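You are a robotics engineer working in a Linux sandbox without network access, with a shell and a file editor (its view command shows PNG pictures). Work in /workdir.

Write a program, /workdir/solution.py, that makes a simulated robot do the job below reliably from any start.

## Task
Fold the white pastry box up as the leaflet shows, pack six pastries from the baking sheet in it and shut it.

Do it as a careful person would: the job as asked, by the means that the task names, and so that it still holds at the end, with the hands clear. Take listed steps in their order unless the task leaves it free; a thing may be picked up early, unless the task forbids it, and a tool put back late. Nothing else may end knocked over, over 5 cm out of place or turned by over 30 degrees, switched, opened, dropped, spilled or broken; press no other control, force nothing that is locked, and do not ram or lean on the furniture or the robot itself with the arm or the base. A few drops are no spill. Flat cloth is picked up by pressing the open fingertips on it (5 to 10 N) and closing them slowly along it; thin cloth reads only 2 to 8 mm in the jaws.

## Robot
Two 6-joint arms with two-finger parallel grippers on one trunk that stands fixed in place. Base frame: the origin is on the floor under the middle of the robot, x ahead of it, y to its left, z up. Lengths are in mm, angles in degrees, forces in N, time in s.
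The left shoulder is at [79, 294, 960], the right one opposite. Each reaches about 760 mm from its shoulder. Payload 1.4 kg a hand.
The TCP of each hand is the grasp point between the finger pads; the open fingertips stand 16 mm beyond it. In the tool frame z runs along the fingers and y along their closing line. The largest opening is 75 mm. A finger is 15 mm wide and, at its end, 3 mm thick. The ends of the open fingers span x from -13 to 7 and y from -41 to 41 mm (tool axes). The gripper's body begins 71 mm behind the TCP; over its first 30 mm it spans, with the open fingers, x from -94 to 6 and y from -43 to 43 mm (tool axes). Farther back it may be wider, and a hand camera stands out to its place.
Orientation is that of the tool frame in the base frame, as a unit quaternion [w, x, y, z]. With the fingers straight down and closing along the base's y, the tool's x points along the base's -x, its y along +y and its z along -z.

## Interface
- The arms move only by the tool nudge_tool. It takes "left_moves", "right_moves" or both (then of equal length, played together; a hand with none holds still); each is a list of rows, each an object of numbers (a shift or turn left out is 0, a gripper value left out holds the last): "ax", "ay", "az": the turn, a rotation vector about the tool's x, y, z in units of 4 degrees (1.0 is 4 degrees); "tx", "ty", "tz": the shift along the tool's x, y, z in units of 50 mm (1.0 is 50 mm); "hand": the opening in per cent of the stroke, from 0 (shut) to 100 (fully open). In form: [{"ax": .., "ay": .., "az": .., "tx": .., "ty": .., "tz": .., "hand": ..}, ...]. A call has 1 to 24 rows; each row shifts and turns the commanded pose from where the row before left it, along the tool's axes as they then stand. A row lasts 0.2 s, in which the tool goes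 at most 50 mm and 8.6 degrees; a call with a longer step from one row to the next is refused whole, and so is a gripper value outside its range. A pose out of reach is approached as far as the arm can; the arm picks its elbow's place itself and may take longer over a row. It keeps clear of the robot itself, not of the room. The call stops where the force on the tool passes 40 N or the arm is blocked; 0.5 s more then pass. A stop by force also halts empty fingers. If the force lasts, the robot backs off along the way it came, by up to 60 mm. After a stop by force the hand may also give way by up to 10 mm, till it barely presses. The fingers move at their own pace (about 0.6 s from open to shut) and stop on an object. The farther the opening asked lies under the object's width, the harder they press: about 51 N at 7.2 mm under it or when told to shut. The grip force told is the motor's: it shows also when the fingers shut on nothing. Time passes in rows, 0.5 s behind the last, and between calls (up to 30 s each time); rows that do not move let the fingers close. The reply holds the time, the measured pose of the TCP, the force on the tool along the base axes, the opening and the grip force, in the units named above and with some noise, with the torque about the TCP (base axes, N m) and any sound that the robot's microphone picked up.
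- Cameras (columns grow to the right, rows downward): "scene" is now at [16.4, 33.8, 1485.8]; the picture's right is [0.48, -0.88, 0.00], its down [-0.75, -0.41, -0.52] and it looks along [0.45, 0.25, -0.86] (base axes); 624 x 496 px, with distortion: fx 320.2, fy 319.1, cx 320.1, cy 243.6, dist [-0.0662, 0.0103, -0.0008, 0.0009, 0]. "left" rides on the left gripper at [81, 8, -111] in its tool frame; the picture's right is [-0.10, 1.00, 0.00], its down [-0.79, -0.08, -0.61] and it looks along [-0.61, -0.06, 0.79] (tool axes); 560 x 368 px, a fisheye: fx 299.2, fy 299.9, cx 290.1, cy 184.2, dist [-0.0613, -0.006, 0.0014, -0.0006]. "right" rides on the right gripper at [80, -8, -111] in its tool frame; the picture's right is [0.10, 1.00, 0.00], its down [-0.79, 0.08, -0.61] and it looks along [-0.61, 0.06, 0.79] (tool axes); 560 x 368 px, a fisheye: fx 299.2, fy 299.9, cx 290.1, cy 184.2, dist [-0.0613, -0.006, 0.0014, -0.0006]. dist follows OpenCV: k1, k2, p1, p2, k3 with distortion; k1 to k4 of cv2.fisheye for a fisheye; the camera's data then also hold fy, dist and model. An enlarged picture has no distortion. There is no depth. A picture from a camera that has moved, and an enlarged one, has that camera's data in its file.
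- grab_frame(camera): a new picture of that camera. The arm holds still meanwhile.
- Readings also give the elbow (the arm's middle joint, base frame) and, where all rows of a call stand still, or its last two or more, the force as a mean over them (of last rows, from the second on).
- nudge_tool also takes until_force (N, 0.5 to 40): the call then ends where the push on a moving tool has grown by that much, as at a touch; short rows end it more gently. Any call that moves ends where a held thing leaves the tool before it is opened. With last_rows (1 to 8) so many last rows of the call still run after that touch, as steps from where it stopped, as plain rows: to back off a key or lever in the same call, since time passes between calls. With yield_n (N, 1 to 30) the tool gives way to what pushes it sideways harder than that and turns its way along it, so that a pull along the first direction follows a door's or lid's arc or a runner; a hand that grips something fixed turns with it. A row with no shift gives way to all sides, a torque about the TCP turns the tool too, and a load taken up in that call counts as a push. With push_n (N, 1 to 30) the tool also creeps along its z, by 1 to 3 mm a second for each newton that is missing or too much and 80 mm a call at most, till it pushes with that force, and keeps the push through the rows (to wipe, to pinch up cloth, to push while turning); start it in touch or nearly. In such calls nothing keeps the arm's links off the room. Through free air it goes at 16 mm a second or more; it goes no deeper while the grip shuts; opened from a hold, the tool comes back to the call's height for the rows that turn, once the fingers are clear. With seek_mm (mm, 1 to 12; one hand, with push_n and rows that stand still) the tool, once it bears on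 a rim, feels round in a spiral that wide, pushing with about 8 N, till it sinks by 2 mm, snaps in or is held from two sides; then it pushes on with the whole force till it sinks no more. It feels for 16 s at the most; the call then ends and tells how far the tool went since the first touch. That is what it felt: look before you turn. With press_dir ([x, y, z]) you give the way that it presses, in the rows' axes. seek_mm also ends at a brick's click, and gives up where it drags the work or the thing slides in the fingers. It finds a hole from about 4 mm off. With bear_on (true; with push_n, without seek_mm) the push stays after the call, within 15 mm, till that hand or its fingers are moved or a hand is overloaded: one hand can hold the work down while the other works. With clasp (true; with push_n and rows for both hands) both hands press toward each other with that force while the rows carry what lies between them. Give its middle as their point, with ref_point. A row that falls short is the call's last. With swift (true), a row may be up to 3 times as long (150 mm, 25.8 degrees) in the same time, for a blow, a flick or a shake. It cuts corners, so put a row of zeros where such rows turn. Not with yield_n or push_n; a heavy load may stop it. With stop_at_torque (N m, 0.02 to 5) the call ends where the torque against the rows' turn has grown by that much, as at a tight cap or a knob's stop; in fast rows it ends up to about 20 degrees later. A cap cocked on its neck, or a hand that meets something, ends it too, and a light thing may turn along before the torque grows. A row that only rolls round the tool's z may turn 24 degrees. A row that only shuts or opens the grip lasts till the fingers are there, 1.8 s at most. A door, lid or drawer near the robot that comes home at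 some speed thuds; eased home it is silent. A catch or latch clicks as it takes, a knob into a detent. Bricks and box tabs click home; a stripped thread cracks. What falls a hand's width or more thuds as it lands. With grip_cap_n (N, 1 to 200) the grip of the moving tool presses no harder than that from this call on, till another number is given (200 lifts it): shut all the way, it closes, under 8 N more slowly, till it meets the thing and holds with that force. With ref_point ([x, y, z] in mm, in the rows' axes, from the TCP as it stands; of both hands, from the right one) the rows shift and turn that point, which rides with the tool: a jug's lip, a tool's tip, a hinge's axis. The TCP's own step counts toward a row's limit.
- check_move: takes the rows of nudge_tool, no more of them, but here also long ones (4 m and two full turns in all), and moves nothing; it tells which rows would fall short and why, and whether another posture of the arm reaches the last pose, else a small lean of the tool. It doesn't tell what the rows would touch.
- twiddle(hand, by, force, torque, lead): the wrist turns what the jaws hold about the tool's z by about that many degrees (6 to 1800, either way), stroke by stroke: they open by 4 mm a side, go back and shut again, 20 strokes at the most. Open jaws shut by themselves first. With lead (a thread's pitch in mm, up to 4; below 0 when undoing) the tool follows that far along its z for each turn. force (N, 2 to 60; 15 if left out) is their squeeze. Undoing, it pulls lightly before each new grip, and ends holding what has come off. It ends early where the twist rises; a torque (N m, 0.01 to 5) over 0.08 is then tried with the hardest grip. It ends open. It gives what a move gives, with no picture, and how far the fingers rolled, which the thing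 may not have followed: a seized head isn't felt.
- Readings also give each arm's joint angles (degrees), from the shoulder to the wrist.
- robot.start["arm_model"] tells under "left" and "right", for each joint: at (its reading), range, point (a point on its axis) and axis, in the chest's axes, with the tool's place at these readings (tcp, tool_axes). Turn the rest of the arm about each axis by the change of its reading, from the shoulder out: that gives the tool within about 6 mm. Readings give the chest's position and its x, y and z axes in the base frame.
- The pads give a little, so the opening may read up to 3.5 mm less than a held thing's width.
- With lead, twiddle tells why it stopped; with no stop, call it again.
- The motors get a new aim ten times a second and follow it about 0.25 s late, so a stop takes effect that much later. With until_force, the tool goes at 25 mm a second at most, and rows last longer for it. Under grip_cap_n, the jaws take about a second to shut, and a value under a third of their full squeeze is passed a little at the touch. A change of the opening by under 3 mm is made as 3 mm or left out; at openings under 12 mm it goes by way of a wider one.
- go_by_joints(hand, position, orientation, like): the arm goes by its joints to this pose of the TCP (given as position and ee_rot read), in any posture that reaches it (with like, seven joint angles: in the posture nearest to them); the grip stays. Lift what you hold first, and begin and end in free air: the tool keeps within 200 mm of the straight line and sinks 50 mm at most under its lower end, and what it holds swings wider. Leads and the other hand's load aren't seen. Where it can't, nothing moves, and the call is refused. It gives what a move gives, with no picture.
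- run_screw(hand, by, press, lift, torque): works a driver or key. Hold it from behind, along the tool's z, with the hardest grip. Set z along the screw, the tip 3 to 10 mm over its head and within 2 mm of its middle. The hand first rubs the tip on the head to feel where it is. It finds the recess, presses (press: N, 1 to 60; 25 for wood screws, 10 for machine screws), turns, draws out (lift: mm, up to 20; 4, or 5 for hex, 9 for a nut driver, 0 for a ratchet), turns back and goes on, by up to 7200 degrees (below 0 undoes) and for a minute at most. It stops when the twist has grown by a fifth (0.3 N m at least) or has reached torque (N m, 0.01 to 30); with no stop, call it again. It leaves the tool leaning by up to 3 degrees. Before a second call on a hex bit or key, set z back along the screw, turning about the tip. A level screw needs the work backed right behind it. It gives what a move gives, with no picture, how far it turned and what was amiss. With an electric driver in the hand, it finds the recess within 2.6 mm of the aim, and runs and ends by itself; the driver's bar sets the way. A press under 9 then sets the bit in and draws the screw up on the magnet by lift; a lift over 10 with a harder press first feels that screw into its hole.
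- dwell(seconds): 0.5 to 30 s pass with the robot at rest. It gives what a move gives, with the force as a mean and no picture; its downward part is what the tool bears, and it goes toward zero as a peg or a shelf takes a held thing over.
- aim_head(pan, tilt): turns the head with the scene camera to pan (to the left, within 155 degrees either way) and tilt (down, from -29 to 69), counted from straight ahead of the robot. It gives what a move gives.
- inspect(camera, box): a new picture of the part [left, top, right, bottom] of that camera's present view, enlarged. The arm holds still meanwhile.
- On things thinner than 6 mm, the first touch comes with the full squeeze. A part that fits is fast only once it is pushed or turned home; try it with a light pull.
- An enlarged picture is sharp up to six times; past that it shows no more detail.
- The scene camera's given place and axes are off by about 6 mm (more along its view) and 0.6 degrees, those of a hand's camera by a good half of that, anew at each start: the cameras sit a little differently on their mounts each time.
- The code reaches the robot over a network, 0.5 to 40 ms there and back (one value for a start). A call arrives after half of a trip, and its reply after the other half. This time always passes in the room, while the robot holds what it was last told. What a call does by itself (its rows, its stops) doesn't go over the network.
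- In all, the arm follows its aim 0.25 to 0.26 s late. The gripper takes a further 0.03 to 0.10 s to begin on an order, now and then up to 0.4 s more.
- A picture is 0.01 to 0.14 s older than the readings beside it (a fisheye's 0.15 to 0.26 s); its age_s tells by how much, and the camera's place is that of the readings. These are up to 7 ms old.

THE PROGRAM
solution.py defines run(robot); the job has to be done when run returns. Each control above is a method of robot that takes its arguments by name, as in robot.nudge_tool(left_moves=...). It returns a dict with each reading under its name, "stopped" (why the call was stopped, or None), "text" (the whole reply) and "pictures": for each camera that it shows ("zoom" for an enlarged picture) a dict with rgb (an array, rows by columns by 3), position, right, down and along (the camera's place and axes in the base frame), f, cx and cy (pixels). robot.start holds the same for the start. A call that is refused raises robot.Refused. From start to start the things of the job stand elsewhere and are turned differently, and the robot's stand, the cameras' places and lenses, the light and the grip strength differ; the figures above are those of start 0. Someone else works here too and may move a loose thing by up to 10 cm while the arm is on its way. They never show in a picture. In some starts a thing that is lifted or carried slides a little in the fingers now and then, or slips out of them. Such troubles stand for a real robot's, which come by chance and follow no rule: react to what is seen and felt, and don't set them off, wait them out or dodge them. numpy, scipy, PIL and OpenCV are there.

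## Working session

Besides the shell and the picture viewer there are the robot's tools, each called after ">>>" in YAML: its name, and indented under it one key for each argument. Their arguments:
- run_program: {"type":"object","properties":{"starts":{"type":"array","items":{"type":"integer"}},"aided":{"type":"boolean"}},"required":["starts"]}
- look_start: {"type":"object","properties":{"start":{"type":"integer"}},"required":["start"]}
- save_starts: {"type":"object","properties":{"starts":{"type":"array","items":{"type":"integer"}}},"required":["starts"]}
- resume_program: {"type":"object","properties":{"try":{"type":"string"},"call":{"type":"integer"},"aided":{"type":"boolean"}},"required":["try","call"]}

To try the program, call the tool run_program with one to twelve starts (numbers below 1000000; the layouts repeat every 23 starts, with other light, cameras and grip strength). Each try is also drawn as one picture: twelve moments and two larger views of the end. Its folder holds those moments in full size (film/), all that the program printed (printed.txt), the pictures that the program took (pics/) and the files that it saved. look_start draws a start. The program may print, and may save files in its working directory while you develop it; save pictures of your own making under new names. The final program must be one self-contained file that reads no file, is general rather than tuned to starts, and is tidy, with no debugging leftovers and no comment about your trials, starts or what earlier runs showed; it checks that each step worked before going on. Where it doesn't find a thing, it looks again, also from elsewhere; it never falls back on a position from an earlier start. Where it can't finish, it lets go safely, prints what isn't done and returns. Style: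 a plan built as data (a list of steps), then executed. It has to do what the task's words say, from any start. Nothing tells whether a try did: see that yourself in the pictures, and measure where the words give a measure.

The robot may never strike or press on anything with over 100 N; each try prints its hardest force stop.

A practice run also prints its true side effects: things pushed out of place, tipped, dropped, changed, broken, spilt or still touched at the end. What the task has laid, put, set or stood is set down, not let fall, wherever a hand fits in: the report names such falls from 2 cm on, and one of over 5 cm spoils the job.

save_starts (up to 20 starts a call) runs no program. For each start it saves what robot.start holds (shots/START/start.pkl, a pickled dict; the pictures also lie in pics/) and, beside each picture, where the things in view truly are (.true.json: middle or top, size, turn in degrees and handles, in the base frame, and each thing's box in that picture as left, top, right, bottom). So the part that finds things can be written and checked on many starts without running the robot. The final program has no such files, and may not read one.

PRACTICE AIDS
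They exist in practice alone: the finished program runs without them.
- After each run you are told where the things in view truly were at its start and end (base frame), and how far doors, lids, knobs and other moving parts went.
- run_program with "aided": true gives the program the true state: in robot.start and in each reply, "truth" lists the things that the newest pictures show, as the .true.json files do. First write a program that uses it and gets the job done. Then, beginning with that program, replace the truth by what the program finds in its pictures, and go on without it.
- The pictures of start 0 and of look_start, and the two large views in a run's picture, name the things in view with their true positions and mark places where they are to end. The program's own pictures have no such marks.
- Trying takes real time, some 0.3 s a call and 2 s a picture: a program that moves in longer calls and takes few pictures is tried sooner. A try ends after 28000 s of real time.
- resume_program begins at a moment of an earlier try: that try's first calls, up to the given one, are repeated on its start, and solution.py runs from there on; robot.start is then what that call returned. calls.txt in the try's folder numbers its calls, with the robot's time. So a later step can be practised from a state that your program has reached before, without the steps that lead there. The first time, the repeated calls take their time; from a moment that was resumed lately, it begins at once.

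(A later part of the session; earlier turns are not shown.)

```bash
cd /workdir; ls; wc -l src/*; cat src/f_hands.py
```

```text
dev
old
pics
runs
shots
solution.py
src
start0
survey.py
    68 src/a_base.py
   517 src/b_arm.py
   215 src/c_box.py
   370 src/d_see.py
   314 src/e_eyes.py
   673 src/f_hands.py
   196 src/g_plan.py
  2353 total


# ---------------------------------------------------------------- moves of the hands

WALL_HEIGHT, FLAP_LENGTH = 43.1, 35.1
SIDES = ("left side", "right side")
PRISED = 22                 # from this angle on the fingers get round a side
UPRIGHT = 89
PASTRY_GRIP = 3
LOW_CARRY, CARRY = 31, 62   # how high a pastry is lifted to clear the other pastries, and the walls
ROLLING = [((75, 3, 2), 15, 1.5), ((88, 10, 8), 15, 3.5), ((89, 25, 13), 17, 5), ((90, 44, 13), 20, 6),    # the front's three folds,
           ((90, 62, 15), 23, 7.5), ((90, 80, 18), 23, 10), ((90, 92, 26), 20, 12), ((90, 94, 42), 16, 11)]  # the finger's tilt and force
RAISING = [(28, 3, 28), (44, 7, 28), (60, 10, 28), (76, 11, 28), (88, 14, 32)]      # back wall, lid, and the pushing finger's tilt
SWINGING = [(90, 28, 38), (90, 43, 44), (90, 57, 46)]


def finger(side, gap):
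    return TIP + Y * side * gap / 2


def above(aim, height=HOVER):
    return aim.idle().shifted(Z * max(height - aim.point[2], 0))


def arc(first, last, step):
    return np.linspace(first, last, 2 + int(abs(last - first) / step))


@dataclass
class Grasp:
    """Where and how the fingers pinch a panel."""
    name: str
    length: float
    side: int
    along: float = 0.0
    slant: float = 0.0
    depth: float = 14.0

    def aim(self, box, fold, push=0.0, moment=0.0):
        crease = box.crease(self.name).slid(self.along)
        inward = crease.axis * np.sin(np.radians(self.slant)) - crease.way(fold) * np.cos(np.radians(self.slant))
        return Aim(crease.point(fold, self.length), frame(inward, self.side * crease.way(fold + 90)), 0,
                   TIP - Z * self.depth, -Z * push, crease.axis * moment)

    def entry(self, box, fold):
        """The open fingers astride the edge of the panel as it now stands."""
        angle, crease = box.fold(self.name), box.crease(self.name).slid(self.along)
        aside = self.depth * np.tan(np.radians(fold - angle))
        point = crease.point(angle, self.length) + crease.way(fold + 90) * aside / 2
        return replace(self.aim(box, fold), point=point, gap=22 + abs(aside))


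class Hands:
    """What the hands do with the box; `seen` is its state at the last look, `box` its state as expected since."""

    def __init__(self, body, eyes):
        self.body, self.eyes = body, eyes
        self.left, self.right = body.arms
        self.box = self.seen = None
        self.doubts = {}            # the range of each fold that may have changed since the last look
        self.pastries = []
        self.levers = 0             # tries in a row on a flat side, which take turns in how hard they squeeze
        self.kept = 0.585           # the share of a long bend that a crease keeps

    def look(self):
        self.body.park(*self.body.arms)
        self.box = self.seen = self.eyes.find(self.seen, self.box, self.doubts)
        self.doubts, self.pastries = {}, self.eyes.pastries(self.box)
        self.body.things = self.box.cloud()

    def check_unmoved(self):
        if self.eyes.glance(self.box, self.doubts) is None:
            raise Failed("the box has been moved")

    def doubt(self, name, low, high):
        self.doubts = {**self.doubts, name: (low, high)}

    def expect(self, changes):
        self.box = self.box.folded(changes)
        self.body.things = self.box.cloud()

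    def approach(self, goals):
        self.body.travel(goals)
        self.check_unmoved()

    def let_go(self):
        """Take all force off, open the hands that hold something, and draw them back and up."""
        for arm in self.body.arms:
            if arm.here().clearance(self.body.things) < 60 or arm.pose()[0][2] < HOVER:
                loose = replace(arm.here(), gap=min(arm.gap + 24, STROKE) if arm.gap > 1 else 0)
                with suppress(Failed):
                    self.body.insist(arm, loose.shifted(Z), rest=3, grip_cap_n=25)
                with suppress(Failed):
                    self.body.insist(arm, loose.back(45), pace=12)
                with suppress(Failed):
                    self.body.insist(arm, arm.over(arm.aim, arm.aim.point[2] + 70), pace=15)

    def press(self, arm, aim):
        """Come down gently on the aim's point and take up its force; returns the hand's allowance."""
        drift = self.body.guide(arm, aim.idle().shifted(Z * 9), np.zeros(3), np.array([X, Y]), pace=35)
        self.body.go(arm, aim.idle().shifted(drift), aim.shifted(drift), pace=6)
        return drift

    def unpress(self, arm):
        """Take the force off where the hand now is, then lift it."""
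        self.body.insist(arm, replace(arm.aim.idle(), point=arm.pose(arm.aim.at)[0] + Z * 2), pace=15)
        self.body.go(arm, arm.over(arm.aim, TABLE + 70))

    def hold(self, arm, spots, others, force=9, leans=(30, 40, 50)):
        """Press the box on the table with the shut fingers, clear of the other hand's aims."""
        def aims(option):
            lean, swing, roll, spot = option
            point = self.box.at(*spot, CARD)
            away = turn(Z * swing) @ unit((point - arm.points[0]) * vec(1, 1, 0))
            axes = frame(away * np.sin(np.radians(lean)) - Z * np.cos(np.radians(lean)), cross(Z, away)) @ turn(Z * roll)
            corners = TIP + np.array([(x, y, 0) for x in (-5, 6) for y in (-2.5, 2.5)])
            aim = Aim(point, axes, 0, corners[np.argmin(corners @ axes[2])], -Z * force)
            return [above(aim, TABLE + 70), aim]

        option = arm.best(product(leans, (0, 25, -25, 70, -70), (0, 180, 90, -90), spots), aims, others, self.box.cloud())
        over, aim = aims(option)
        self.approach({arm: over})
        self.press(arm, aim)
        log('  hold', option, arm.miss(), 'F', arm.push())  #D

    def pinch(self, entry, held, grip=25):
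        """Go in along the fingers and shut them on the card."""
        arm = self.left
        self.body.go(arm, entry.back(30), entry, pace=20)
        self.body.go(arm, replace(entry, gap=0), rest=1, grip_cap_n=grip)
        self.body.go(arm, replace(held, gap=0), rest=2, pace=8)
        log('  pinch', arm.gap, arm.miss(), arm.push())  #D
        if not self.body.grips(arm, 1.2, 6):
            raise Failed("the fingers missed the card")

    def release(self, aim, gap=40, back=45):
        self.body.go(self.left, aim)
        self.body.go(self.left, *[replace(aim, gap=gap)] * 3, aim.back(back, gap=gap))

    def take(self, names, length, folds, then, depth=14.0, things=None):
        """Pinch one of the panels by its edge, at one of the angles, so that the aims of then(grasp) are in reach."""
        box, width = self.box, 42 if length == WALL_HEIGHT else 25

        def aims(option):
            grasp, fold = option
            entry = grasp.entry(box, fold)
            return [entry.back(30), entry, grasp.aim(box, fold)] + then(grasp)

        options = [(Grasp(name, length, side, along, slant, depth), fold)
                   for fold, slant, along, name, side in product(folds, (0, 20, -20, 35, -35), (0, width, -width), names, (1, -1))
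                   if -12 < fold - box.fold(name) < 38]
        grasp, fold = option = self.left.best(options, aims, things=things)
        log('  take', option)  #D
        over, entry, held = aims(option)[:3]
        self.approach({self.left: self.left.over(over, TABLE + 75)})
        self.doubt(grasp.name, box.fold(grasp.name) - 12, max(box.fold(grasp.name) + 12, fold + 8, 75))
        self.pinch(entry, held)
        self.expect({grasp.name: fold})
        return grasp

    def swing(self, grasp, to, push=3, moment=0.0):
        """Fold the pinched panel to that angle."""
        self.body.go(self.left, *[grasp.aim(self.box, fold, push, moment) for fold in arc(self.box.fold(grasp.name), to, 15)[1:]], pace=20)
        self.expect({grasp.name: to})

    def drag_toward(self, goal, force=10):
        """Press the fingertips on the flat blank and slide it toward that place, which does not turn it."""
        arm, before = self.left, self.box
        goal = replace(before, x=goal.x, y=goal.y)
        friction = 0.4 * force * unit(goal.at(0, 0) - before.at(0, 0))

        def aims(option):
            lean, swing, spot = option
            first = Aim(before.at(*spot, CARD), downward(arm.bearing(before.at(*spot)) + swing, lean), 0, TIP + X * 6, -Z * force)
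            last = replace(first, point=goal.at(*spot, CARD), force=first.force + friction)
            return [above(first, TABLE + 60), first, replace(first, force=last.force), last, above(last, TABLE + 60)]

        spots = [(0, 0), (0, 60), (0, -60), (55, 0), (-55, 0), (0, 170)]
        over, first, *path, _ = aims(arm.best(product((10, 20, 32), (0, 35, -35), spots), aims, things=before.cloud()))
        self.approach({arm: over})
        self.press(arm, first)
        self.box = goal
        self.body.go(arm, *path, pace=18, rest=2)
        log('    dragged', arm.miss(), arm.push())  #D
        self.unpress(arm)

    def carry_toward(self, goal):
        """Slide the box by a side toward that pose, as far as one grasp allows."""
        route, before = self.eyes.room.route(self.box, goal), self.box
        walls = [name for name in SIDES if before.fold(name) >= PRISED]
        folds = (UPRIGHT,) if max(map(before.fold, walls)) > 60 else (35, 45, 55, 65, 75)
        for share, carried in product((1, 0.7, 0.45, 0.25), (UPRIGHT, 70) if len(folds) > 1 else folds):
            poses = route[:int(np.ceil(share * len(route)))]
            with suppress(OutOfReach):
                grasp = self.take(walls, WALL_HEIGHT, folds, lambda grasp: [grasp.aim(pose, carried) for pose in [before] + poses]
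                                  + [grasp.aim(poses[-1], carried).back(45)], things=before.cloud(*SIDES))
                break
        else:
            raise OutOfReach("the left hand cannot slide the box")
        self.swing(grasp, carried, 1)
        self.body.go(self.left, *[grasp.aim(pose, carried) for pose in poses], pace=20)
        self.box = poses[-1]
        self.expect({grasp.name: max(before.fold(grasp.name), 0.52 * carried)})
        self.release(grasp.aim(self.box, carried))

    def lever(self, name, force=17):
        """Prise a side up by its edge while the other fingertip holds the card down behind its crease."""
        arm, angle = self.left, self.box.fold(name)
        flat = angle < 5
        squeeze, self.levers = (10, 14)[self.levers % 2] if flat else 9, self.levers + 1 if flat else 0
        back = 8.5 if flat else min(40, STROKE - 7 - WALL_HEIGHT * np.cos(np.radians(angle)))
        crease = self.box.crease(name)
        anchor = crease.origin - back * crease.out + Z * (CARD / 2)

        def reach(fold):
            edge = crease.point(fold, WALL_HEIGHT) - anchor
            return np.hypot(edge @ crease.out, edge[2]), np.arctan2(edge[2], edge @ crease.out)

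        span, rise = reach(angle)
        height = span * np.sin(rise + (np.arcsin(CARD / span) if flat else 0))
        stroke = [(np.degrees(rise - np.arcsin(height / span)), np.sqrt(span ** 2 - height ** 2))
                  for span, rise in map(reach, np.arange(angle, 91, 5))]
        stroke = [(lean, gap) for lean, gap in stroke if lean <= (34 if flat else 40)]
        (first, opening), (last, _) = stroke[0], stroke[-1]
        wide, drift = min(STROKE, opening + 9), np.zeros(3)

        def aim(option, lean, gap, spread, push, pull=0.0):
            along, side = option
            axes = turn(crease.axis * lean) @ frame(-Z, side * crease.out)
            return Aim(anchor + Z + along * crease.axis + drift, axes, gap, finger(-side, spread), -push * (Z + pull * crease.out))

        toward = -np.sign(crease.axis @ (crease.origin - arm.points[0]))
        options = [(toward * along, side) for along in (25, 0, -25, 50, -50) for side in (1, -1)
                   if lookup(self.eyes.room.free, crease.slid(toward * along).point(0, WALL_HEIGHT + 10)) > 12
                   and lookup(self.eyes.room.inside, anchor + toward * along * crease.axis) > 25]
        option = arm.best(options, lambda option: [aim(option, lean, wide, wide, force) for lean in (first - 1, last)],
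                          things=self.box.cloud(*family(name)))
        self.approach({arm: above(aim(option, first - 1, wide, wide, 0), TABLE + 70)})
        self.doubt(name, angle - 5, angle + 35)
        drift = self.press(arm, aim(option, first - 1, wide, wide, force))
        tell = lambda what: log('    ', what, self.body.reply['left_gripper_force'], 'gap', arm.gap, 'anchor', self.box.local(arm.pose(finger(-option[1], arm.gap))[0]), 'outer', self.box.local(arm.pose(finger(option[1], arm.gap))[0]), 'F', arm.push() @ self.box.axes, spy(self, 'bw ls rs'))  #D
        log('  lever', option, angle, 'exp', opening, drift); tell('pressed')  #D
        self.body.insist(arm, aim(option, first - 1, opening - 9, opening, force, 0.2), rest=2, grip_cap_n=squeeze)
        tell('closed')  #D
        tight = np.clip(opening - arm.gap, -3, 6) + (6 if flat else 2.5)
        self.body.go(arm, *[aim(option, lean, gap - tight, gap, force, 0.2) for lean, gap in stroke[1::2] + stroke[-1:]], pace=12)
        tell('stroke')  #D
        self.body.wait(2)
        self.body.insist(arm, aim(option, last, STROKE, STROKE, 0.6 * force), pace=15)
        self.body.go(arm, aim(option, last, STROKE, STROKE, 0), pace=15, rest=1)
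        self.expect({name: angle + 15})

    def bend_side(self, name, to):
        """Bend a side well past upright and keep it there a while, so that it springs back less far."""
        rest, ears = self.kept * to, family(name)[1:]
        for most in (to, to - 4, to - 8, to - 14):
            with suppress(OutOfReach):
                grasp = self.take([name], WALL_HEIGHT, (UPRIGHT, 75, 65, 55, 45, 35),
                                  lambda grasp: [grasp.aim(self.box, most, 8), grasp.aim(self.box, rest)], things=self.box.cloud(*family(name)))
                break
        else:
            raise OutOfReach(f"the left hand cannot bend the {name}")
        self.doubt(name, 15, 115)
        for ear in ears:
            self.doubt(ear, -30, 15)
        self.swing(grasp, 115, 4)
        self.swing(grasp, most, 7)
        log('    bent', to, most, self.left.miss(), turn_of(self.left.pose()[1] @ self.left.aim.axes.T))  #D
        self.body.wait(10 + min(2 * (to - most), 20))
        self.swing(grasp, rest + 2, 2)
        self.expect(dict.fromkeys(ears, -10))
        self.release(grasp.aim(self.box, rest + 2))

    def bend_ear(self, name, to):
        """Pinch an ear from above and roll the hand about its crease, while the other hand holds the blank."""
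        arm, angle, rest = self.left, max(self.box.fold(name), self.box.fold(name) / 4), self.kept * to + 3
        upright = self.box.folded({PANELS[name].parent: UPRIGHT})
< truncated lines 296-446 >
... folds = [fold for fold in (25, 36) if fold > box.fold(name) - 5] or [box.fold(name)]

        def rocked(grasp, share, first, last, push=0):
            shape = flat.folded({"back wall": raised * (1 - share), "lid": box.fold("lid") * (1 - share)})
            return grasp.aim(shape, first + (last - first) * share, push * share, moment * push * share / 6)

        def aims(grasp):
            return [grasp.aim(flat, fold, 8, moment) for fold in (60, min(to, 105), to - 7)] + [
                rocked(grasp, 0.5, rest, rest), grasp.aim(box, rest), replace(grasp.aim(box, rest), gap=36).back(40)]

        grasp = self.take([name], FLAP_LENGTH, folds, aims, 12, np.vstack([tray, flat.cloud(name, "lid")]))
        start, shares = self.box.fold(name), arc(0, raised, 10)[1:] / raised
        self.doubt(name, box.fold(name) - 10, rest + 25)
        self.doubt("back wall", raised - 15, raised + 8)
        self.body.go(arm, *[rocked(grasp, share, start, 70, 6) for share in shares], pace=20, grip_cap_n=200)
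        self.box = flat.folded({name: 70})
        self.swing(grasp, to, 8, moment)
        log('    bent', to, arm.miss() @ box.axes, arm.push() @ box.axes)  #D
        self.body.wait(10)
        self.swing(grasp, rest + 3, 2)
        self.body.go(arm, *[rocked(grasp, 1 - share, rest, rest + 3) for share in shares], pace=20)
        self.box = box
        self.expect({name: rest})
        self.release(grasp.aim(self.box, rest), 36, 40)

    def pastry_ways(self, source, target):
        """The hand that moves a pastry best, with its aims round the pastry and over its place in the box."""
        walls = self.box.cloud()
        things = np.vstack([walls] + [place + PASTRY for place in self.pastries if np.linalg.norm(place - source) > 1])

        def aim(arm, point, lean, swing, gap):
            """The fingers close across the way they lean, their lower corners just over the pastry's foot."""
            axes = downward(arm.bearing(point) + swing, lean)
            at = vec(-1, 0, 10)
            corner = (TIP + X * 6 - at) @ axes[2]
            return Aim(point + Z * (3.5 - PASTRY_HEIGHT / 2 - corner), axes, gap, at)

        def in_sight(arm, aim):
            camera = aim.back(60).tcp() + aim.axes @ arm.camera[0]
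            return cKDTree(walls).query(np.linspace(source + Z * 10, camera, 30))[0].min() > 10

        def way(arm, point, lean, gap, seen):
            aims = [aim(arm, point, lean, swing, gap) for swing in (0, 20, -20, 40, -40, 65, -65, 90, -90)]
            return arm.best([aim for aim in aims if not seen or in_sight(arm, aim)],
                            lambda aim: [aim.back(60), aim, aim.shifted(Z * CARRY)], things=things)

        choices = []
        for lean, arm in product((15, 24, 32, 40), (self.right, self.left)):
            trial = copy(arm)
            with suppress(OutOfReach):
                ways = way(trial, source, lean, 58 if self.box.holds(source) else 68, True), way(trial, target + Z * 2, lean, 50, False)
                choices.append((trial.tightest, arm, *ways))
                if trial.tightest > 8:
                    break
        if not choices:
            raise OutOfReach("no hand reaches both the pastry and its place in the box")
        margin, arm, picking, placing = max(choices, key=lambda choice: choice[0])
        arm.tightest = margin
        log('  pastry', arm.name, 'lean', np.degrees(np.arccos(-picking.axes[2, 2])), margin, source, self.box.local(target))  #D
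        return arm, picking, placing

    def pick_pastry(self, arm, picking, source):
        """Close the fingers softly on the pastry; returns the aim at which they hold it."""
        self.approach({arm: picking.back(60)})
        picking = picking.shifted(self.eyes.pastry_near(arm, source) - source)
        drift = self.body.guide(arm, picking.back(28), np.zeros(3), np.eye(3), 1, 20)
        drift = self.body.guide(arm, picking, drift, np.eye(3))
        log('    at', picking.point, arm.miss(), drift)  #D
        self.body.go(arm, picking.shifted(drift, gap=0), rest=14, grip_cap_n=PASTRY_GRIP)
        log('    grip', arm.gap, self.body.reply.get(arm.name + '_gripper_force'))  #D
        if not self.body.grips(arm, 25, 52):
            raise Failed("the fingers missed the pastry")
        return arm.aim

    def carry_in(self, arm, held, placing):
        """Carry the pastry low over the table, and lift it only to pass the box's wall."""
        inside = replace(placing, gap=0).shifted(Z * LOW_CARRY)
        line = [held.shifted(Z * LOW_CARRY).toward(inside, share) for share in np.linspace(0, 1, 13)]
        low = line[:1] + list(takewhile(lambda aim: aim.clearance(self.body.things) > 50 and arm.margin([aim]) > 1
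                                        and self.eyes.room.spare(aim.hull()) > 0, line[1:]))
        self.body.go(arm, low[0], pace=15)
        self.body.go(arm, low[-1])
        try:
            self.check_unmoved()
        except Failed:
            self.body.go(arm, low[0], held.shifted(Z * 2), pace=20)
            raise
        high = [aim.shifted(Z * (CARRY - LOW_CARRY) * (not self.box.holds(held.point))) for aim in line[len(low) - 1:]]
        if arm.margin(high) > 1 and all(aim.clearance(self.body.things) > 3 and self.eyes.room.spare(aim.hull()) > 0 for aim in high):
            self.body.go(arm, high[0], high[-1], inside, pace=28)
        else:
            log('    by joints', len(low), arm.margin(high))  #D
            self.body.go(arm, high[0])
            self.body.travel({arm: high[-1]})
            self.body.go(arm, inside, pace=25)

    def lay_pastry(self, arm, placing):
        drift = self.body.guide(arm, arm.aim, np.zeros(3), np.eye(3))
        self.body.go(arm, placing.shifted(drift, gap=0), pace=10)
        gap = min(max(arm.gap, 36) + 11, 56)
        log('    set', arm.gap, arm.miss() + drift, arm.push())  #D
        self.body.go(arm, placing.shifted(drift, gap=gap), rest=3)
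        self.body.go(arm, placing.back(55).shifted(drift, gap=gap), pace=15)

    def lid_tool(self, tilt, lean):
        """Tool axes that close across the lid's crease, the fingers pointing back by tilt and to the left by lean."""
        crease = self.box.crease("back wall")
        return turn(crease.axis * tilt) @ turn(crease.out * lean) @ frame(-Z, crease.out)

    def lifting(self, wall, lid, tilt):
        """One fingertip behind the flap keeps the back wall and the lid at these angles."""
        crease, flap = self.box.crease("back wall"), self.box.fold("lid flap") + 2
        shape = self.box.folded({"back wall": wall, "lid": lid, "lid flap": flap})
        point, normal = shape.on("lid flap", (70, 278, 0)), shape.crease("lid flap").way(flap + 90)
        lever = cross(crease.axis, point - shape.crease("lid" if wall > 80 else "back wall").origin) @ normal
        return Aim(point, self.lid_tool(-tilt, min(0, 1.2 * (tilt - 38))), 0, TIP - Y * 2, normal * 160 / lever)

    def behind(self, wall, lid):
        """The fingertip a little way off the flap."""
        touch = self.lifting(wall, lid, 28)
        return touch.idle().shifted(-18 * unit(touch.force))

    def raise_lid(self, *further):
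        """Swing the back wall upright by the lid's flap while the other hand holds the front wall; returns the hand's allowance."""
        left, right, box = self.left, self.right, self.box
        back, now = box.axes[:, 1], (box.fold("back wall"), box.fold("lid"))
        stages = [(wall, max(lid, now[1]), tilt) for wall, lid, tilt in RAISING if wall > min(now[0] + 4, 87)]

        def clamp(option):
            aim = Aim(box.at(option[1], -73.3, 28), self.lid_tool(0, option[0]), 26)
            return [aim.back(45), aim]

        over, held = clamp(right.best(product((-35, -25, -45), (-60, -40, -78)), clamp, things=box.on("left side", FACES["left side"])))
        near = left.best([self.behind(*now)], lambda near: [near] + [self.lifting(*stage) for stage in (*stages, *further)])
        self.approach({right: above(over, TABLE + 100), left: left.over(near.shifted(back * 10), near.point[2] + 45)})
        self.doubts = {**self.doubts, "back wall": (now[0] - 5, 98), "lid": (now[1] - 5, 100), "lid flap": (10, 100)}
        self.body.go(right, over, held, pace=20)
        self.body.go(right, replace(held, gap=0), rest=1, grip_cap_n=40)
        self.body.go(right, replace(held, gap=0, force=-4 * Z), pace=10)
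        drift = self.body.guide(left, near, np.zeros(3), np.array([back, Z]), pace=20)
        for stage in stages:
            drift = self.body.guide(left, self.lifting(*stage), drift, np.array([back, Z]), 1)
            log('    raised', vec(*stage), left.miss() @ box.axes, spy(self, 'bw l lf'))  #D
        return drift

    def unclamp(self):
        loose = replace(self.right.aim.idle(), gap=26)
        away = loose.back(20).shifted(Z * 12)
        self.body.go(self.right, loose, loose, loose, away, away.shifted(Z * 20 - self.box.axes[:, 1] * 90))

    def stand_back_wall(self):
        """Keep the back wall upright a while, then let it sink back as far as it will."""
        drift = self.raise_lid()
        self.body.wait(10)
        rest = self.behind(38, 6)
        self.body.go(self.left, *[self.lifting(*stage).shifted(drift) for stage in RAISING[-2:0:-1]], rest, pace=14)
        self.body.go(self.left, self.left.over(rest.shifted(self.box.axes[:, 1] * 10), rest.point[2] + 60))
        self.unclamp()
        self.expect({"back wall": 46, "lid": 11})

    def swing_lid(self):
        """Bring the lid over the box, and leave it held there by the left fingertip."""
        drift, plane = self.raise_lid(*SWINGING), np.array([self.box.axes[:, 1], Z])
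        self.unclamp()
        for stage in SWINGING:
            drift = self.body.guide(self.left, self.lifting(*stage), drift, plane, 1 + 2 * (stage == SWINGING[-1]))
            log('    raised', vec(*stage), self.left.miss() @ self.box.axes, spy(self, 'bw l lf'))  #D
        self.expect({"back wall": 90, "lid": SWINGING[-1][1]})

    def tuck(self):
        """Take the lid over with one fingertip and push its flap in with the other, while the left hand backs the box."""
        self.box = self.lid_seen(self.box.fold("lid"))
        left, right, box = self.left, self.right, self.box
        hinge, back, lid = box.crease("lid"), box.axes[:, 1], box.fold("lid")
        bending = [(63, 44, 38, 0), (66, 42, 27, 0), (66, 29, 27, 0.4), (66, 19, 27, 1), (66, 9, 27, 2.6),
                   (67, -7, 27, 7.5), (73, -6, 25, 8), (79, -5, 24, 8)]

        def astride(option, lid, ahead, depth, push=0.0, down=1.2):
            """The front fingertip is that far ahead of the lid's edge and under its face; the rear one lies on the lid."""
            lean, u = option
            point = box.folded({"lid": lid}).on("lid", (u, 263 + ahead, depth))
            axes = self.lid_tool(np.degrees(np.arcsin(depth / STROKE)) + lid - 90, lean)
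            weight = down * hinge.way(lid + 90)
            return Aim(point, axes, STROKE, finger(-1, STROKE) + X * 5, weight - push * hinge.way(lid), cross(STROKE * axes[:, 1] / 1000, weight))

        def taking(option, lid, down=0.0):
            return astride(option, lid, 15, 64, 0, down)

        def aims(option):
            first = taking(option, lid - 4)
            return [first.shifted(Z * 30 - back * 85), first.shifted(Z * 25), first, astride(option, 91, 2, -4, 0, 12)] + [
                astride(option, *stage) for stage in bending]

        def backing(tilt, force):
            axes = turn(-hinge.axis * tilt) @ frame(-Z, cross(-Z, back))
            return Aim(box.at(option[1], 78, 33), axes, 50, TIP - X * 4, -force * (back + 0.3 * Z))

        def backs(tilt):
            return [backing(tilt, 0).shifted(Z * 70 + back * 30), backing(tilt, 0).shifted(back * 20), backing(tilt, 16)]

        option = right.best(product((-25, -30, -35, -40), (-50, -40)), aims)
        stop = left.best([42, 35, 50], backs, aims(option)[2:])
        log('  tuck', option, stop, right.margin(aims(option)))  #D
        before, over, first = aims(option)[:3]
        self.body.travel({right: before})
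        self.body.go(right, over, pace=20)
        log('    over', right.miss() @ box.axes, spy(self, 'bw l lf'))  #D
        drift = self.body.guide(right, first, np.zeros(3), np.array([back, Z]))
        log('    first', drift @ box.axes, right.miss() @ box.axes, spy(self, 'bw l lf'))  #D
        self.body.go(right, taking(option, lid + 1).shifted(drift), pace=8)
        log('    touch', right.miss() @ box.axes, spy(self, 'bw l lf'))  #D
        self.body.move({right: [taking(option, lid + 1, 1.2).shifted(drift)], left: [left.aim.idle().shifted(Z * 10)]}, pace=6)
        self.body.go(left, left.aim.shifted(Z * 30 + back * 60), pace=20)
        log('    handed', spy(self, 'bw l lf'))  #D
        self.body.travel({left: backs(stop)[0]})
        self.body.go(left, backs(stop)[1], backing(stop, 0.5), pace=15)
        lower = 0.0
        for stage in bending:
            aim, way = astride(option, *stage), hinge.way(stage[0] + 90)
            self.body.persist({right: [aim.shifted(drift - lower * way)], left: [backing(stop, max(0.5, aim.force @ back))]},
                              pace=1.3 if 0.5 < stage[3] < 3 else 8, grip_cap_n=200)
            miss = right.pose(aim.at)[0] + lower * way - aim.point
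            drift = drift - 0.7 * (miss - (miss @ hinge.axis) * hinge.axis if stage[3] < 1 else (miss @ way) * way)
            log('    bend', vec(*stage), 'miss', vec(miss @ hinge.way(stage[0]), miss @ way), 'F', right.push() @ box.axes, spy(self, 'bw l lf'))  #D
            if stage == bending[0]:
                lower = (hinge.origin - right.pose(finger(1, STROKE) + X * 5)[0]) @ hinge.way(self.lid_seen(stage[0]).fold("lid") + 90) - CARD / 2
                lower = np.clip(lower, -4, 7)
                log('    lower', lower)  #D
        drift = drift - lower * way
        self.body.persist({right: [astride(option, 80, 0, 23, 0, 2).shifted(drift)], left: [backing(stop, 0.5)]}, pace=8)
        for stage in ((82, 2, 7, 0, 2), (86, 2, 2, 0, 4), (90, 2, -3, 0, 8)):
            self.body.insist(right, astride(option, *stage).shifted(drift), pace=6)
            log('    home', stage[0], right.push() @ box.axes, spy(self, 'bw l lf'))  #D
        self.body.insist(left, backing(stop, 4), pace=8)
        self.body.wait(10)
        self.body.insist(left, backing(stop, 0), pace=8)
        self.body.go(left, *backs(stop)[1::-1], pace=15)
        self.expect({"back wall": 88, "lid": 94, "lid flap": 85})
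        self.unpress(right)

    def lid_seen(self, expected):
        """The box as it shows while a hand holds its lid at about that angle."""
        seen = self.eyes.glance(self.box.folded({"lid": expected}), {"lid": (expected - 12, expected + 12), "lid flap": (45, 85)})
        if seen is None:
            raise Failed("the box has slid away")
        return seen.folded({"back wall": 90, "lid": seen.fold("lid") + seen.fold("back wall") - 90})
```

```bash
cd /workdir; cat src/g_plan.py; cat dev/mk
```

```text
# ---------------------------------------------------------------- the job

PLACES = [(u, v) for v in (36, -24) for u in (58, 0, -58)]


class Job(Hands):
    """The steps of the job. Each is one attempt, made on the state that the last look gave."""

    def __init__(self, body, eyes):
        super().__init__(body, eyes)
        self.bends = {}             # how far each crease was last bent
        self.laid = []              # where in the box pastries were set down
        self.calibrated = False

    def find_blank(self):
        self.body.park(*self.body.arms)
        self.box = self.seen = self.eyes.calibrate(self.eyes.survey())
        self.calibrated = True

    def prise_either(self):
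        """Prise up the easier side, going on with one that has begun to rise; one that points away could not be grasped."""
        def away(name):
            crease = self.box.crease(name)
            return crease.out @ unit((crease.origin - self.left.points[0]) * vec(1, 1, 0))

        def ease(name):
            return min(self.rehearse(Job.lever, (name,), self.box), 7) + 2 * (self.box.fold(name) > 5) - away(name)

        self.lever(max((name for name in SIDES if away(name) < 0.45), key=ease))

    def overbend(self, name, rest, most):
        """How far to bend the crease for it to come to rest at that angle."""
        if name in self.bends and self.box.fold(name) > 0.45 * self.bends[name]:
            to = self.bends[name] * rest / self.box.fold(name)
        else:
            to = rest / self.kept
        self.bends = {**self.bends, name: min(to, most)}
        return self.bends[name]

    def fold_side(self, name):
        first = next((side for side in SIDES if side in self.bends and self.box.fold(side) > 55), None)
        if first:
            self.kept = np.clip(self.box.fold(first) / self.bends[first], 0.45, 0.75)
        self.bend_side(name, self.overbend(name, UPRIGHT if first else 77, 165))

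    def fold_ear(self, name):
        self.bend_ear(name, self.overbend(name, 88, 165))

    def fold_flap(self, name, rest, moment):
        self.bend_flap(name, self.overbend(name, rest, 165), moment)

    def packed(self):
        """The pastries that were laid in the box and lie well inside it."""
        inside = [place for place in self.pastries if (np.abs(self.box.local(place)[:2] - (0, 8)) < (78, 51)).all()]
        return [place for place in inside if any(np.linalg.norm(self.box.local(place) - spot) < 30 for spot in self.laid)]

    def pack_one(self):
        packed = self.packed()
        loose = [place for place in self.pastries if not any(place is other for other in packed)]
        source = min(loose or [self.eyes.hidden_pastry(self.box, packed)], key=lambda place: np.linalg.norm(self.box.local(place)))
        spots = [(u + du, v + dv) for u, v in PLACES for du, dv in sorted(product((0, -5, 5, -10, 10), (0, -5, 5)), key=np.linalg.norm)]
        targets = [self.box.at(u, v, CARD + PASTRY_HEIGHT / 2) for u, v in spots]
        target = max(targets, key=lambda spot: min([np.linalg.norm((spot - place)[:2]) for place in packed] + [51]))
        arm, picking, placing = self.pastry_ways(source, target)
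        self.carry_in(arm, self.pick_pastry(arm, picking, source), placing)
        self.laid = self.laid + [self.box.local(target)]
        self.lay_pastry(arm, placing)

    def shut(self):
        self.swing_lid()
        self.tuck()

    def rehearse(self, action, arguments, box):
        """The least margin that the action would have with the box at that pose; below 0 where it cannot be done."""
        job = copy(self)
        job.body, job.eyes = Rehearsal(self.body), Foresight(self.eyes.room)
        job.left, job.right = job.body.arms
        job.pastries = [box.at(self.box.local(place)) if self.box.holds(place) else place for place in self.pastries]
        job.box = box
        job.expect({})
        try:
            action(job, *arguments)
        except OutOfReach:
            return -1.0
        return min(arm.tightest for arm in job.body.arms)

    def pose_for(self, step, slack):
        """The pose nearest to the step's station that is clear of the other things and lets the hands do the step."""
        box = self.box
        station = replace(step.station, folds=box.folds, yaw=box.yaw if step.station.yaw is None else step.station.yaw)
        poses = [station.moved(change) for change in product(range(-45, 46, 15), range(-75, 121, 15), step.turns)]
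        leeways = self.eyes.room.leeway(box, [(pose.x, pose.y, pose.yaw) for pose in poses])
        ranked = sorted([(station.apart(pose) + 6 * max(22 - leeway, 0), pose) for pose, leeway in zip(poses, leeways) if leeway > -15]
                        + [(station.apart(box) - slack, box)], key=lambda item: item[0])
        tried = []
        for _, pose in ranked:
            if pose is box or all(pose.apart(other) > 28 for _, other in tried if other is not box):
                tried.append((self.rehearse(step.action, step.arguments, pose) + 3 * (pose is box), pose))
                if tried[-1][0] >= step.margin or len(tried) >= 45:
                    break
        margin, pose = max(tried, key=lambda item: item[0])
        log('  pose', vec(pose.x, pose.y, pose.yaw), 'here' if pose is box else '', 'margin', margin, 'of', len(tried))  #D
        if margin < 2.1:
            raise OutOfReach("there is no place for the box at which the hands can do this")
        return pose

    def attempt(self, step):
        for slides in range(5 if step.station else 0):
            pose = self.pose_for(step, step.slack + 15 * slides)
            if pose is self.box:
                break
            slide = self.carry_toward if max(map(self.box.fold, SIDES)) >= PRISED else self.drag_toward
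            slide(pose)
            self.look()
        step.action(self, *step.arguments)


@dataclass
class Step:
    text: str
    done: callable              # tells from the job's last look whether the step is done
    action: callable
    arguments: tuple = ()
    station: Box = None         # about where the box has to lie for it
    slack: float = 35           # how far off the box may be left
    turns: tuple = (0, -8, 8, -16, 16)
    margin: float = 7
    tries: int = 5


def stands(name, least):
    return lambda job: job.box.fold(name) >= least


def plan():
    across, along = Box(400, 290, -92), Box(425, 245, -12)
    steps = [Step("find the flat blank", lambda job: job.calibrated, Job.find_blank, tries=4),
             Step("prise a side up", lambda job: max(map(job.box.fold, SIDES)) >= PRISED, Job.prise_either, (), Box(440, 280, None), 60,
                  turns=(0,), tries=10)]
    for name in SIDES:
        steps += [Step(f"prise the {name} up", stands(name, PRISED), Job.lever, (name,), across, 60, tries=10)]
    for name in SIDES:
        steps += [Step(f"fold the {name} up", stands(name, 85), Job.fold_side, (name,), across, 45, tries=6)]
    for name in ("right back ear", "right front ear", "left back ear", "left front ear"):
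        steps += [Step(f"fold the {name} in", stands(name, 81), Job.fold_ear, (name,), along, 60)]
    return steps + [
        Step("fold the front wall up", stands("front wall", 42), Job.tip_up, ("front wall", 91, 10), Box(420, 300, 0), turns=(0, -6, 6)),
        Step("roll the inner wall in till its tabs click", lambda job: job.box.rolled(), Job.roll_over, (),
             Box(410, 230, 22), 20),
        Step("fold the back wall and the lid up", stands("back wall", 12), Job.tip_up, ("back wall", 48, 1), Box(420, 270, -7), turns=(0, -6, 6)),
        Step("fold the lid's flap in", stands("lid flap", 52), Job.fold_flap, ("lid flap", 59, 0.36), Box(460, 245, 15)),
        Step("fold the lid's right wing in", stands("right lid wing", 87), Job.fold_flap, ("right lid wing", 92, 0.25), Box(365, 345, -86),
             60, (0, -10, 10, -20, -30)),
        Step("fold the lid's left wing in", stands("left lid wing", 87), Job.fold_flap, ("left lid wing", 92, 0.25), Box(365, 290, -80),
             90, (0, -10, 10, -20, 20)),
        Step("stand the back wall up", stands("back wall", 33), Job.stand_back_wall, (), Box(425, 240, 27), 15),
        Step("pack six pastries", lambda job: len(job.packed()) >= 6, Job.pack_one, (), Box(370, 170, 15), 70, tries=16),
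        Step("shut the lid", lambda job: job.box.fold("back wall") + job.box.fold("lid") > 176, Job.shut, (), Box(425, 240, 27), 15,
             margin=4),
    ]


def carry_out(job, step):
    """Look, and try the step till it is seen to be done."""
    seen = True
    for _ in range(step.tries):
        if seen and step.done(job):
            return True
        try:
            if seen:
                job.attempt(step)
        except Failed as reason:
            print(f"{step.text}: {reason}")
            log('FAILED', step.text, reason)  #D
            job.let_go()
        try:
            if job.calibrated:
                job.look()
            seen = True
        except Failed as reason:
            print(f"{step.text}: {reason}")
            log('BLIND', step.text, reason)  #D
            seen = False
    return seen and step.done(job)


def run(robot):
    body = Body(robot)
    job, steps = Job(body, Eyes(body)), plan()
    for number, step in enumerate(steps):
        if not carry_out(job, step):
            print("Not done: " + "; ".join(later.text for later in steps[number:]))
            return
    print("The box is folded, packed and shut.")
#!/bin/bash
# mk 'python settings'  -> development build;  mk final -> clean build
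cd /workdir
if [ "$1" = final ]; then cat src/[a-z]_*.py | grep -v '  #D$' > solution.py
else (cat src/[a-z]_*.py dev/devlib.py; echo '# ---- launch'; echo "$1") > solution.py; fi
python3 -c "exec(compile(open('solution.py').read(),'solution.py','exec'))" && echo built
```

```bash
cd /workdir; sed -n 294,448p src/f_hands.py
```

```text
        self.pinch(entry, aim(side, angle))
        self.body.go(arm, *roll(side, angle, to), pace=20)
        log('    bent', to, arm.miss(), turn_of(arm.pose()[1] @ arm.aim.axes.T))  #D
        self.body.wait(10)
        self.body.go(arm, *roll(side, to, rest), pace=20)
        self.release(aim(side, rest), 24, 35)
        self.expect({name: rest - 3})
        self.body.park(arm)
        self.unpress(self.right)

    def tip_up(self, name, to, seconds, push=7):
        """Hold the box by a side and tip it onto its flat front or back wall, so that the table folds that wall."""
        arm, box, crease = self.left, self.box, self.box.crease(name)

        def grasp(option):
            slant, wall = option
            way = np.sign(box.crease(wall).axis @ crease.out)
            side = 1 if Grasp(wall, WALL_HEIGHT, 1).aim(box, UPRIGHT).axes[:, 0] @ crease.out < 0 else -1
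            return Grasp(wall, WALL_HEIGHT, side, way * 20.7, way * slant, 25)

        def tipped(option, angle, force=push):
            return grasp(option).aim(box, UPRIGHT).turned(crease.origin, -crease.axis * angle, force=-Z * force)

        def aims(option):
            entry = replace(grasp(option).entry(box, UPRIGHT), gap=26)
            return [entry.back(40), entry, tipped(option, 0, 0)] + [tipped(option, angle) for angle in np.linspace(0, to, 7)]

        option = arm.best(product((38, 42, 34), SIDES[:1]), aims)
        over, entry, held, *path = aims(option)
        log('  tip', option)  #D
        self.approach({arm: above(over, TABLE + 90)})
        self.body.go(arm, over)
        self.doubt(name, box.fold(name) - 5, 0.8 * to)
        self.doubt(option[1], 78, 100)
        self.pinch(entry, held, grip=200)
        self.body.go(arm, *path, pace=14)
        self.body.wait(seconds)
        down = ((0.82, 5), (0.66, 3), (0.44, 0), (0.22, 0), (0, 0))
        self.body.go(arm, *[tipped(option, share * to, force) for share, force in down], pace=14)
        self.release(held, 30, 40)
        self.expect({name: 0.56 * to if seconds > 5 else 0.36 * to})

    def roll_over(self):
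        """Push the inner wall over with one fingertip, slide down it, squeeze it against the front wall and press its tabs home."""
        arm, box, clicks = self.right, self.box, self.body.clicks
        crease, now = box.crease("front wall"), [box.fold(name) for name in ROLLED]

        def fingertip(option, point, tilt, gap, force):
            lean, _, side = option
            axes = turn(-crease.axis * tilt) @ turn(box.axes[:, 1] * lean) @ frame(-Z, -side * crease.out)
            return Aim(point, axes, gap, finger(side, gap) + X * (6 if axes[2, 0] < 0 else -5), force)

        def pushing(option, stage, tilt, force):
            front, top, inner = folds = np.maximum(stage, now)
            point = box.folded(dict(zip(ROLLED, folds))).on("inner wall", (option[1], -153, 0))
            gap = 62 if top < 85 else (CARD / 2 + (crease.origin - point) @ crease.out) / np.cos(np.radians(tilt)) + 8 * (inner < 30)
            return fingertip(option, point, tilt, gap, force * (crease.way(np.mean([stage, folds]) * 3 + 90) if top < 70 else -Z))

        def astride(option, gap, force):
            return fingertip(option, box.at(option[1], gap - 77.5, CARD), 0, gap, -Z * force)

        def aims(option):
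            path = [pushing(option, *stage) for stage in [(now, 15, 0)] + ROLLING]
            near = path[0].shifted(36 * crease.out - 3 * Z)
            return [near.shifted(Z * 50), near] + path + [astride(option, 27, 14), astride(option, 9, 6)]

        option = arm.best(product((-20, -30, -40), (-25, -55, 0), (1, -1)), lambda option: aims(option)[::-1],
                          things=box.cloud(*ROLLED, *FRONT_EARS))
        log('  roll', option)  #D
        over, near, touch, *path, _, clamp = aims(option)
        pressing = self.on_wall_top(clamp)
        self.hold(self.left, [(u, 35) for u in (0, 30, -30)], aims(option), 18, (12, 20))
        self.body.travel({arm: over})
        self.doubts = {**self.doubts, "front wall": (40, 100), "wall top": (-3, 105), "inner wall": (-3, 115)}
        drift, gain = self.body.guide(arm, near, np.zeros(3), np.eye(3)), 1.0
        self.body.go(arm, touch.shifted(drift), pace=12, grip_cap_n=25)
        log('    near', drift, arm.miss() @ box.axes)  #D
        for aim in path:
            self.body.insist(arm, aim.shifted(drift, force=aim.force * gain), pace=8)
            log('    gain', gain, 'miss', arm.miss() @ box.axes, 'F', arm.push() @ box.axes, 'gap', arm.gap, aim.gap, spy(self, 'fw wt iw'))  #D
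            if aim.gap == 62:
                gain = np.clip(0.5 * gain + 0.5 * (arm.push() @ unit(aim.force)) / np.linalg.norm(aim.force), 0.8, 1.8)
        for gap, force in ((27, 7), (24, 10), (21, 10)):
            self.body.guide(arm, astride(option, gap, force), drift, np.array([Z]), pace=8)
            log('    down', box.local(arm.pose(arm.aim.at)[0]), 'F', arm.push() @ box.axes, 'gap', arm.gap, spy(self, 'fw wt iw'))  #D
            self.body.grip(arm, 0, 200)
            self.body.insist(arm, clamp.shifted(drift, gap=0), pace=8, rest=2)
            log('    squeezed', arm.gap, box.local(arm.pose(arm.aim.at)[0]), spy(self, 'fw wt iw'))  #D
            if self.body.grips(arm, 6, 12):
                break
        else:
            raise Failed("the inner wall does not go over")
        self.press_tabs(pressing, clicks + 2)
        if self.body.clicks >= clicks + 2:
            self.doubts = {}
        loose = arm.aim.idle()
        self.body.go(arm, loose, loose.back(60), pace=20)
        self.expect(ROLLED)

    def on_wall_top(self, clamp):
        """The left fingertips across the top of the rolled wall, beside the hand that clamps it."""
        def aims(option):
            pitch, lean, u, side = option
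            axes = turn(self.box.axes @ vec(-pitch, lean, 0)) @ frame(-Z, side * self.box.axes[:, 0])
            aim = Aim(self.box.at(u, -71.5, WALL_HEIGHT + 4), axes, 0, TIP + Y * 2.5 * np.sign(-axes[2, 1]), -Z * 20)
            return [aim.idle().shifted(Z * 30), aim]

        option = self.left.best(product((0, 10, 20), (0, 10, 20), (60, 85, 35), (1, -1)), aims, [clamp])
        log('  top', option)  #D
        return aims(option)

    def press_tabs(self, aims, clicks):
        """Press on the clamped wall, open the clamp, and press ever harder till that many clicks have been heard."""
        left, (over, pressing) = self.left, aims
        self.unpress(left)
        self.body.travel({left: over})
        drift = self.body.guide(left, pressing.idle().shifted(Z * 9), np.zeros(3), np.eye(3))
        self.body.insist(left, pressing.shifted(drift, force=-Z * 15), pace=8)
        log('    pressed', self.right.gap, self.box.local(left.pose(pressing.at)[0]), spy(self, 'fw wt iw'))  #D
        self.body.grip(self.right, 30, 25, 4)
        log('    opened', self.box.local(left.pose(pressing.at)[0]), spy(self, 'fw wt iw'))  #D
        for force in (19, 23, 26, 29):
            if self.body.clicks < clicks:
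                self.body.insist(left, pressing.shifted(drift, force=-Z * force), pace=8, rest=3)
                log('    pressed', force, self.box.local(left.pose(pressing.at)[0]), self.body.reply.get('left_contact_force'), spy(self, 'fw wt iw'))  #D
        self.unpress(left)
        self.body.park(left)

    def bend_flap(self, name, to, moment):
        """Pinch a flap of the raised lid, rock the box back till the lid lies on the table and bend the flap well over."""
        arm, box, rest = self.left, self.box, self.kept * to
        crease, raised = box.crease("back wall"), box.fold("back wall")
        flat = box.folded({"back wall": 0, "lid": 0})
        tray = crease.origin + (box.cloud(*family("back wall")) - crease.origin) @ turn(crease.axis * raised)
        folds = [fold for fold in (25, 36) if fold > box.fold(name) - 5] or [box.fold(name)]

        def rocked(grasp, share, first, last, push=0):
            shape = flat.folded({"back wall": raised * (1 - share), "lid": box.fold("lid") * (1 - share)})
            return grasp.aim(shape, first + (last - first) * share, push * share, moment * push * share / 6)

        def aims(grasp):
            return [grasp.aim(flat, fold, 8, moment) for fold in (60, min(to, 105), to - 7)] + [
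                rocked(grasp, 0.5, rest, rest), grasp.aim(box, rest), replace(grasp.aim(box, rest), gap=36).back(40)]

        grasp = self.take([name], FLAP_LENGTH, folds, aims, 12, np.vstack([tray, flat.cloud(name, "lid")]))
        start, shares = self.box.fold(name), arc(0, raised, 10)[1:] / raised
        self.doubt(name, box.fold(name) - 10, rest + 25)
        self.doubt("back wall", raised - 15, raised + 8)
        self.body.go(arm, *[rocked(grasp, share, start, 70, 6) for share in shares], pace=20, grip_cap_n=200)
        self.box = flat.folded({name: 70})
        self.swing(grasp, to, 8, moment)
        log('    bent', to, arm.miss() @ box.axes, arm.push() @ box.axes)  #D
        self.body.wait(10)
        self.swing(grasp, rest + 3, 2)
        self.body.go(arm, *[rocked(grasp, 1 - share, rest, rest + 3) for share in shares], pace=20)
```

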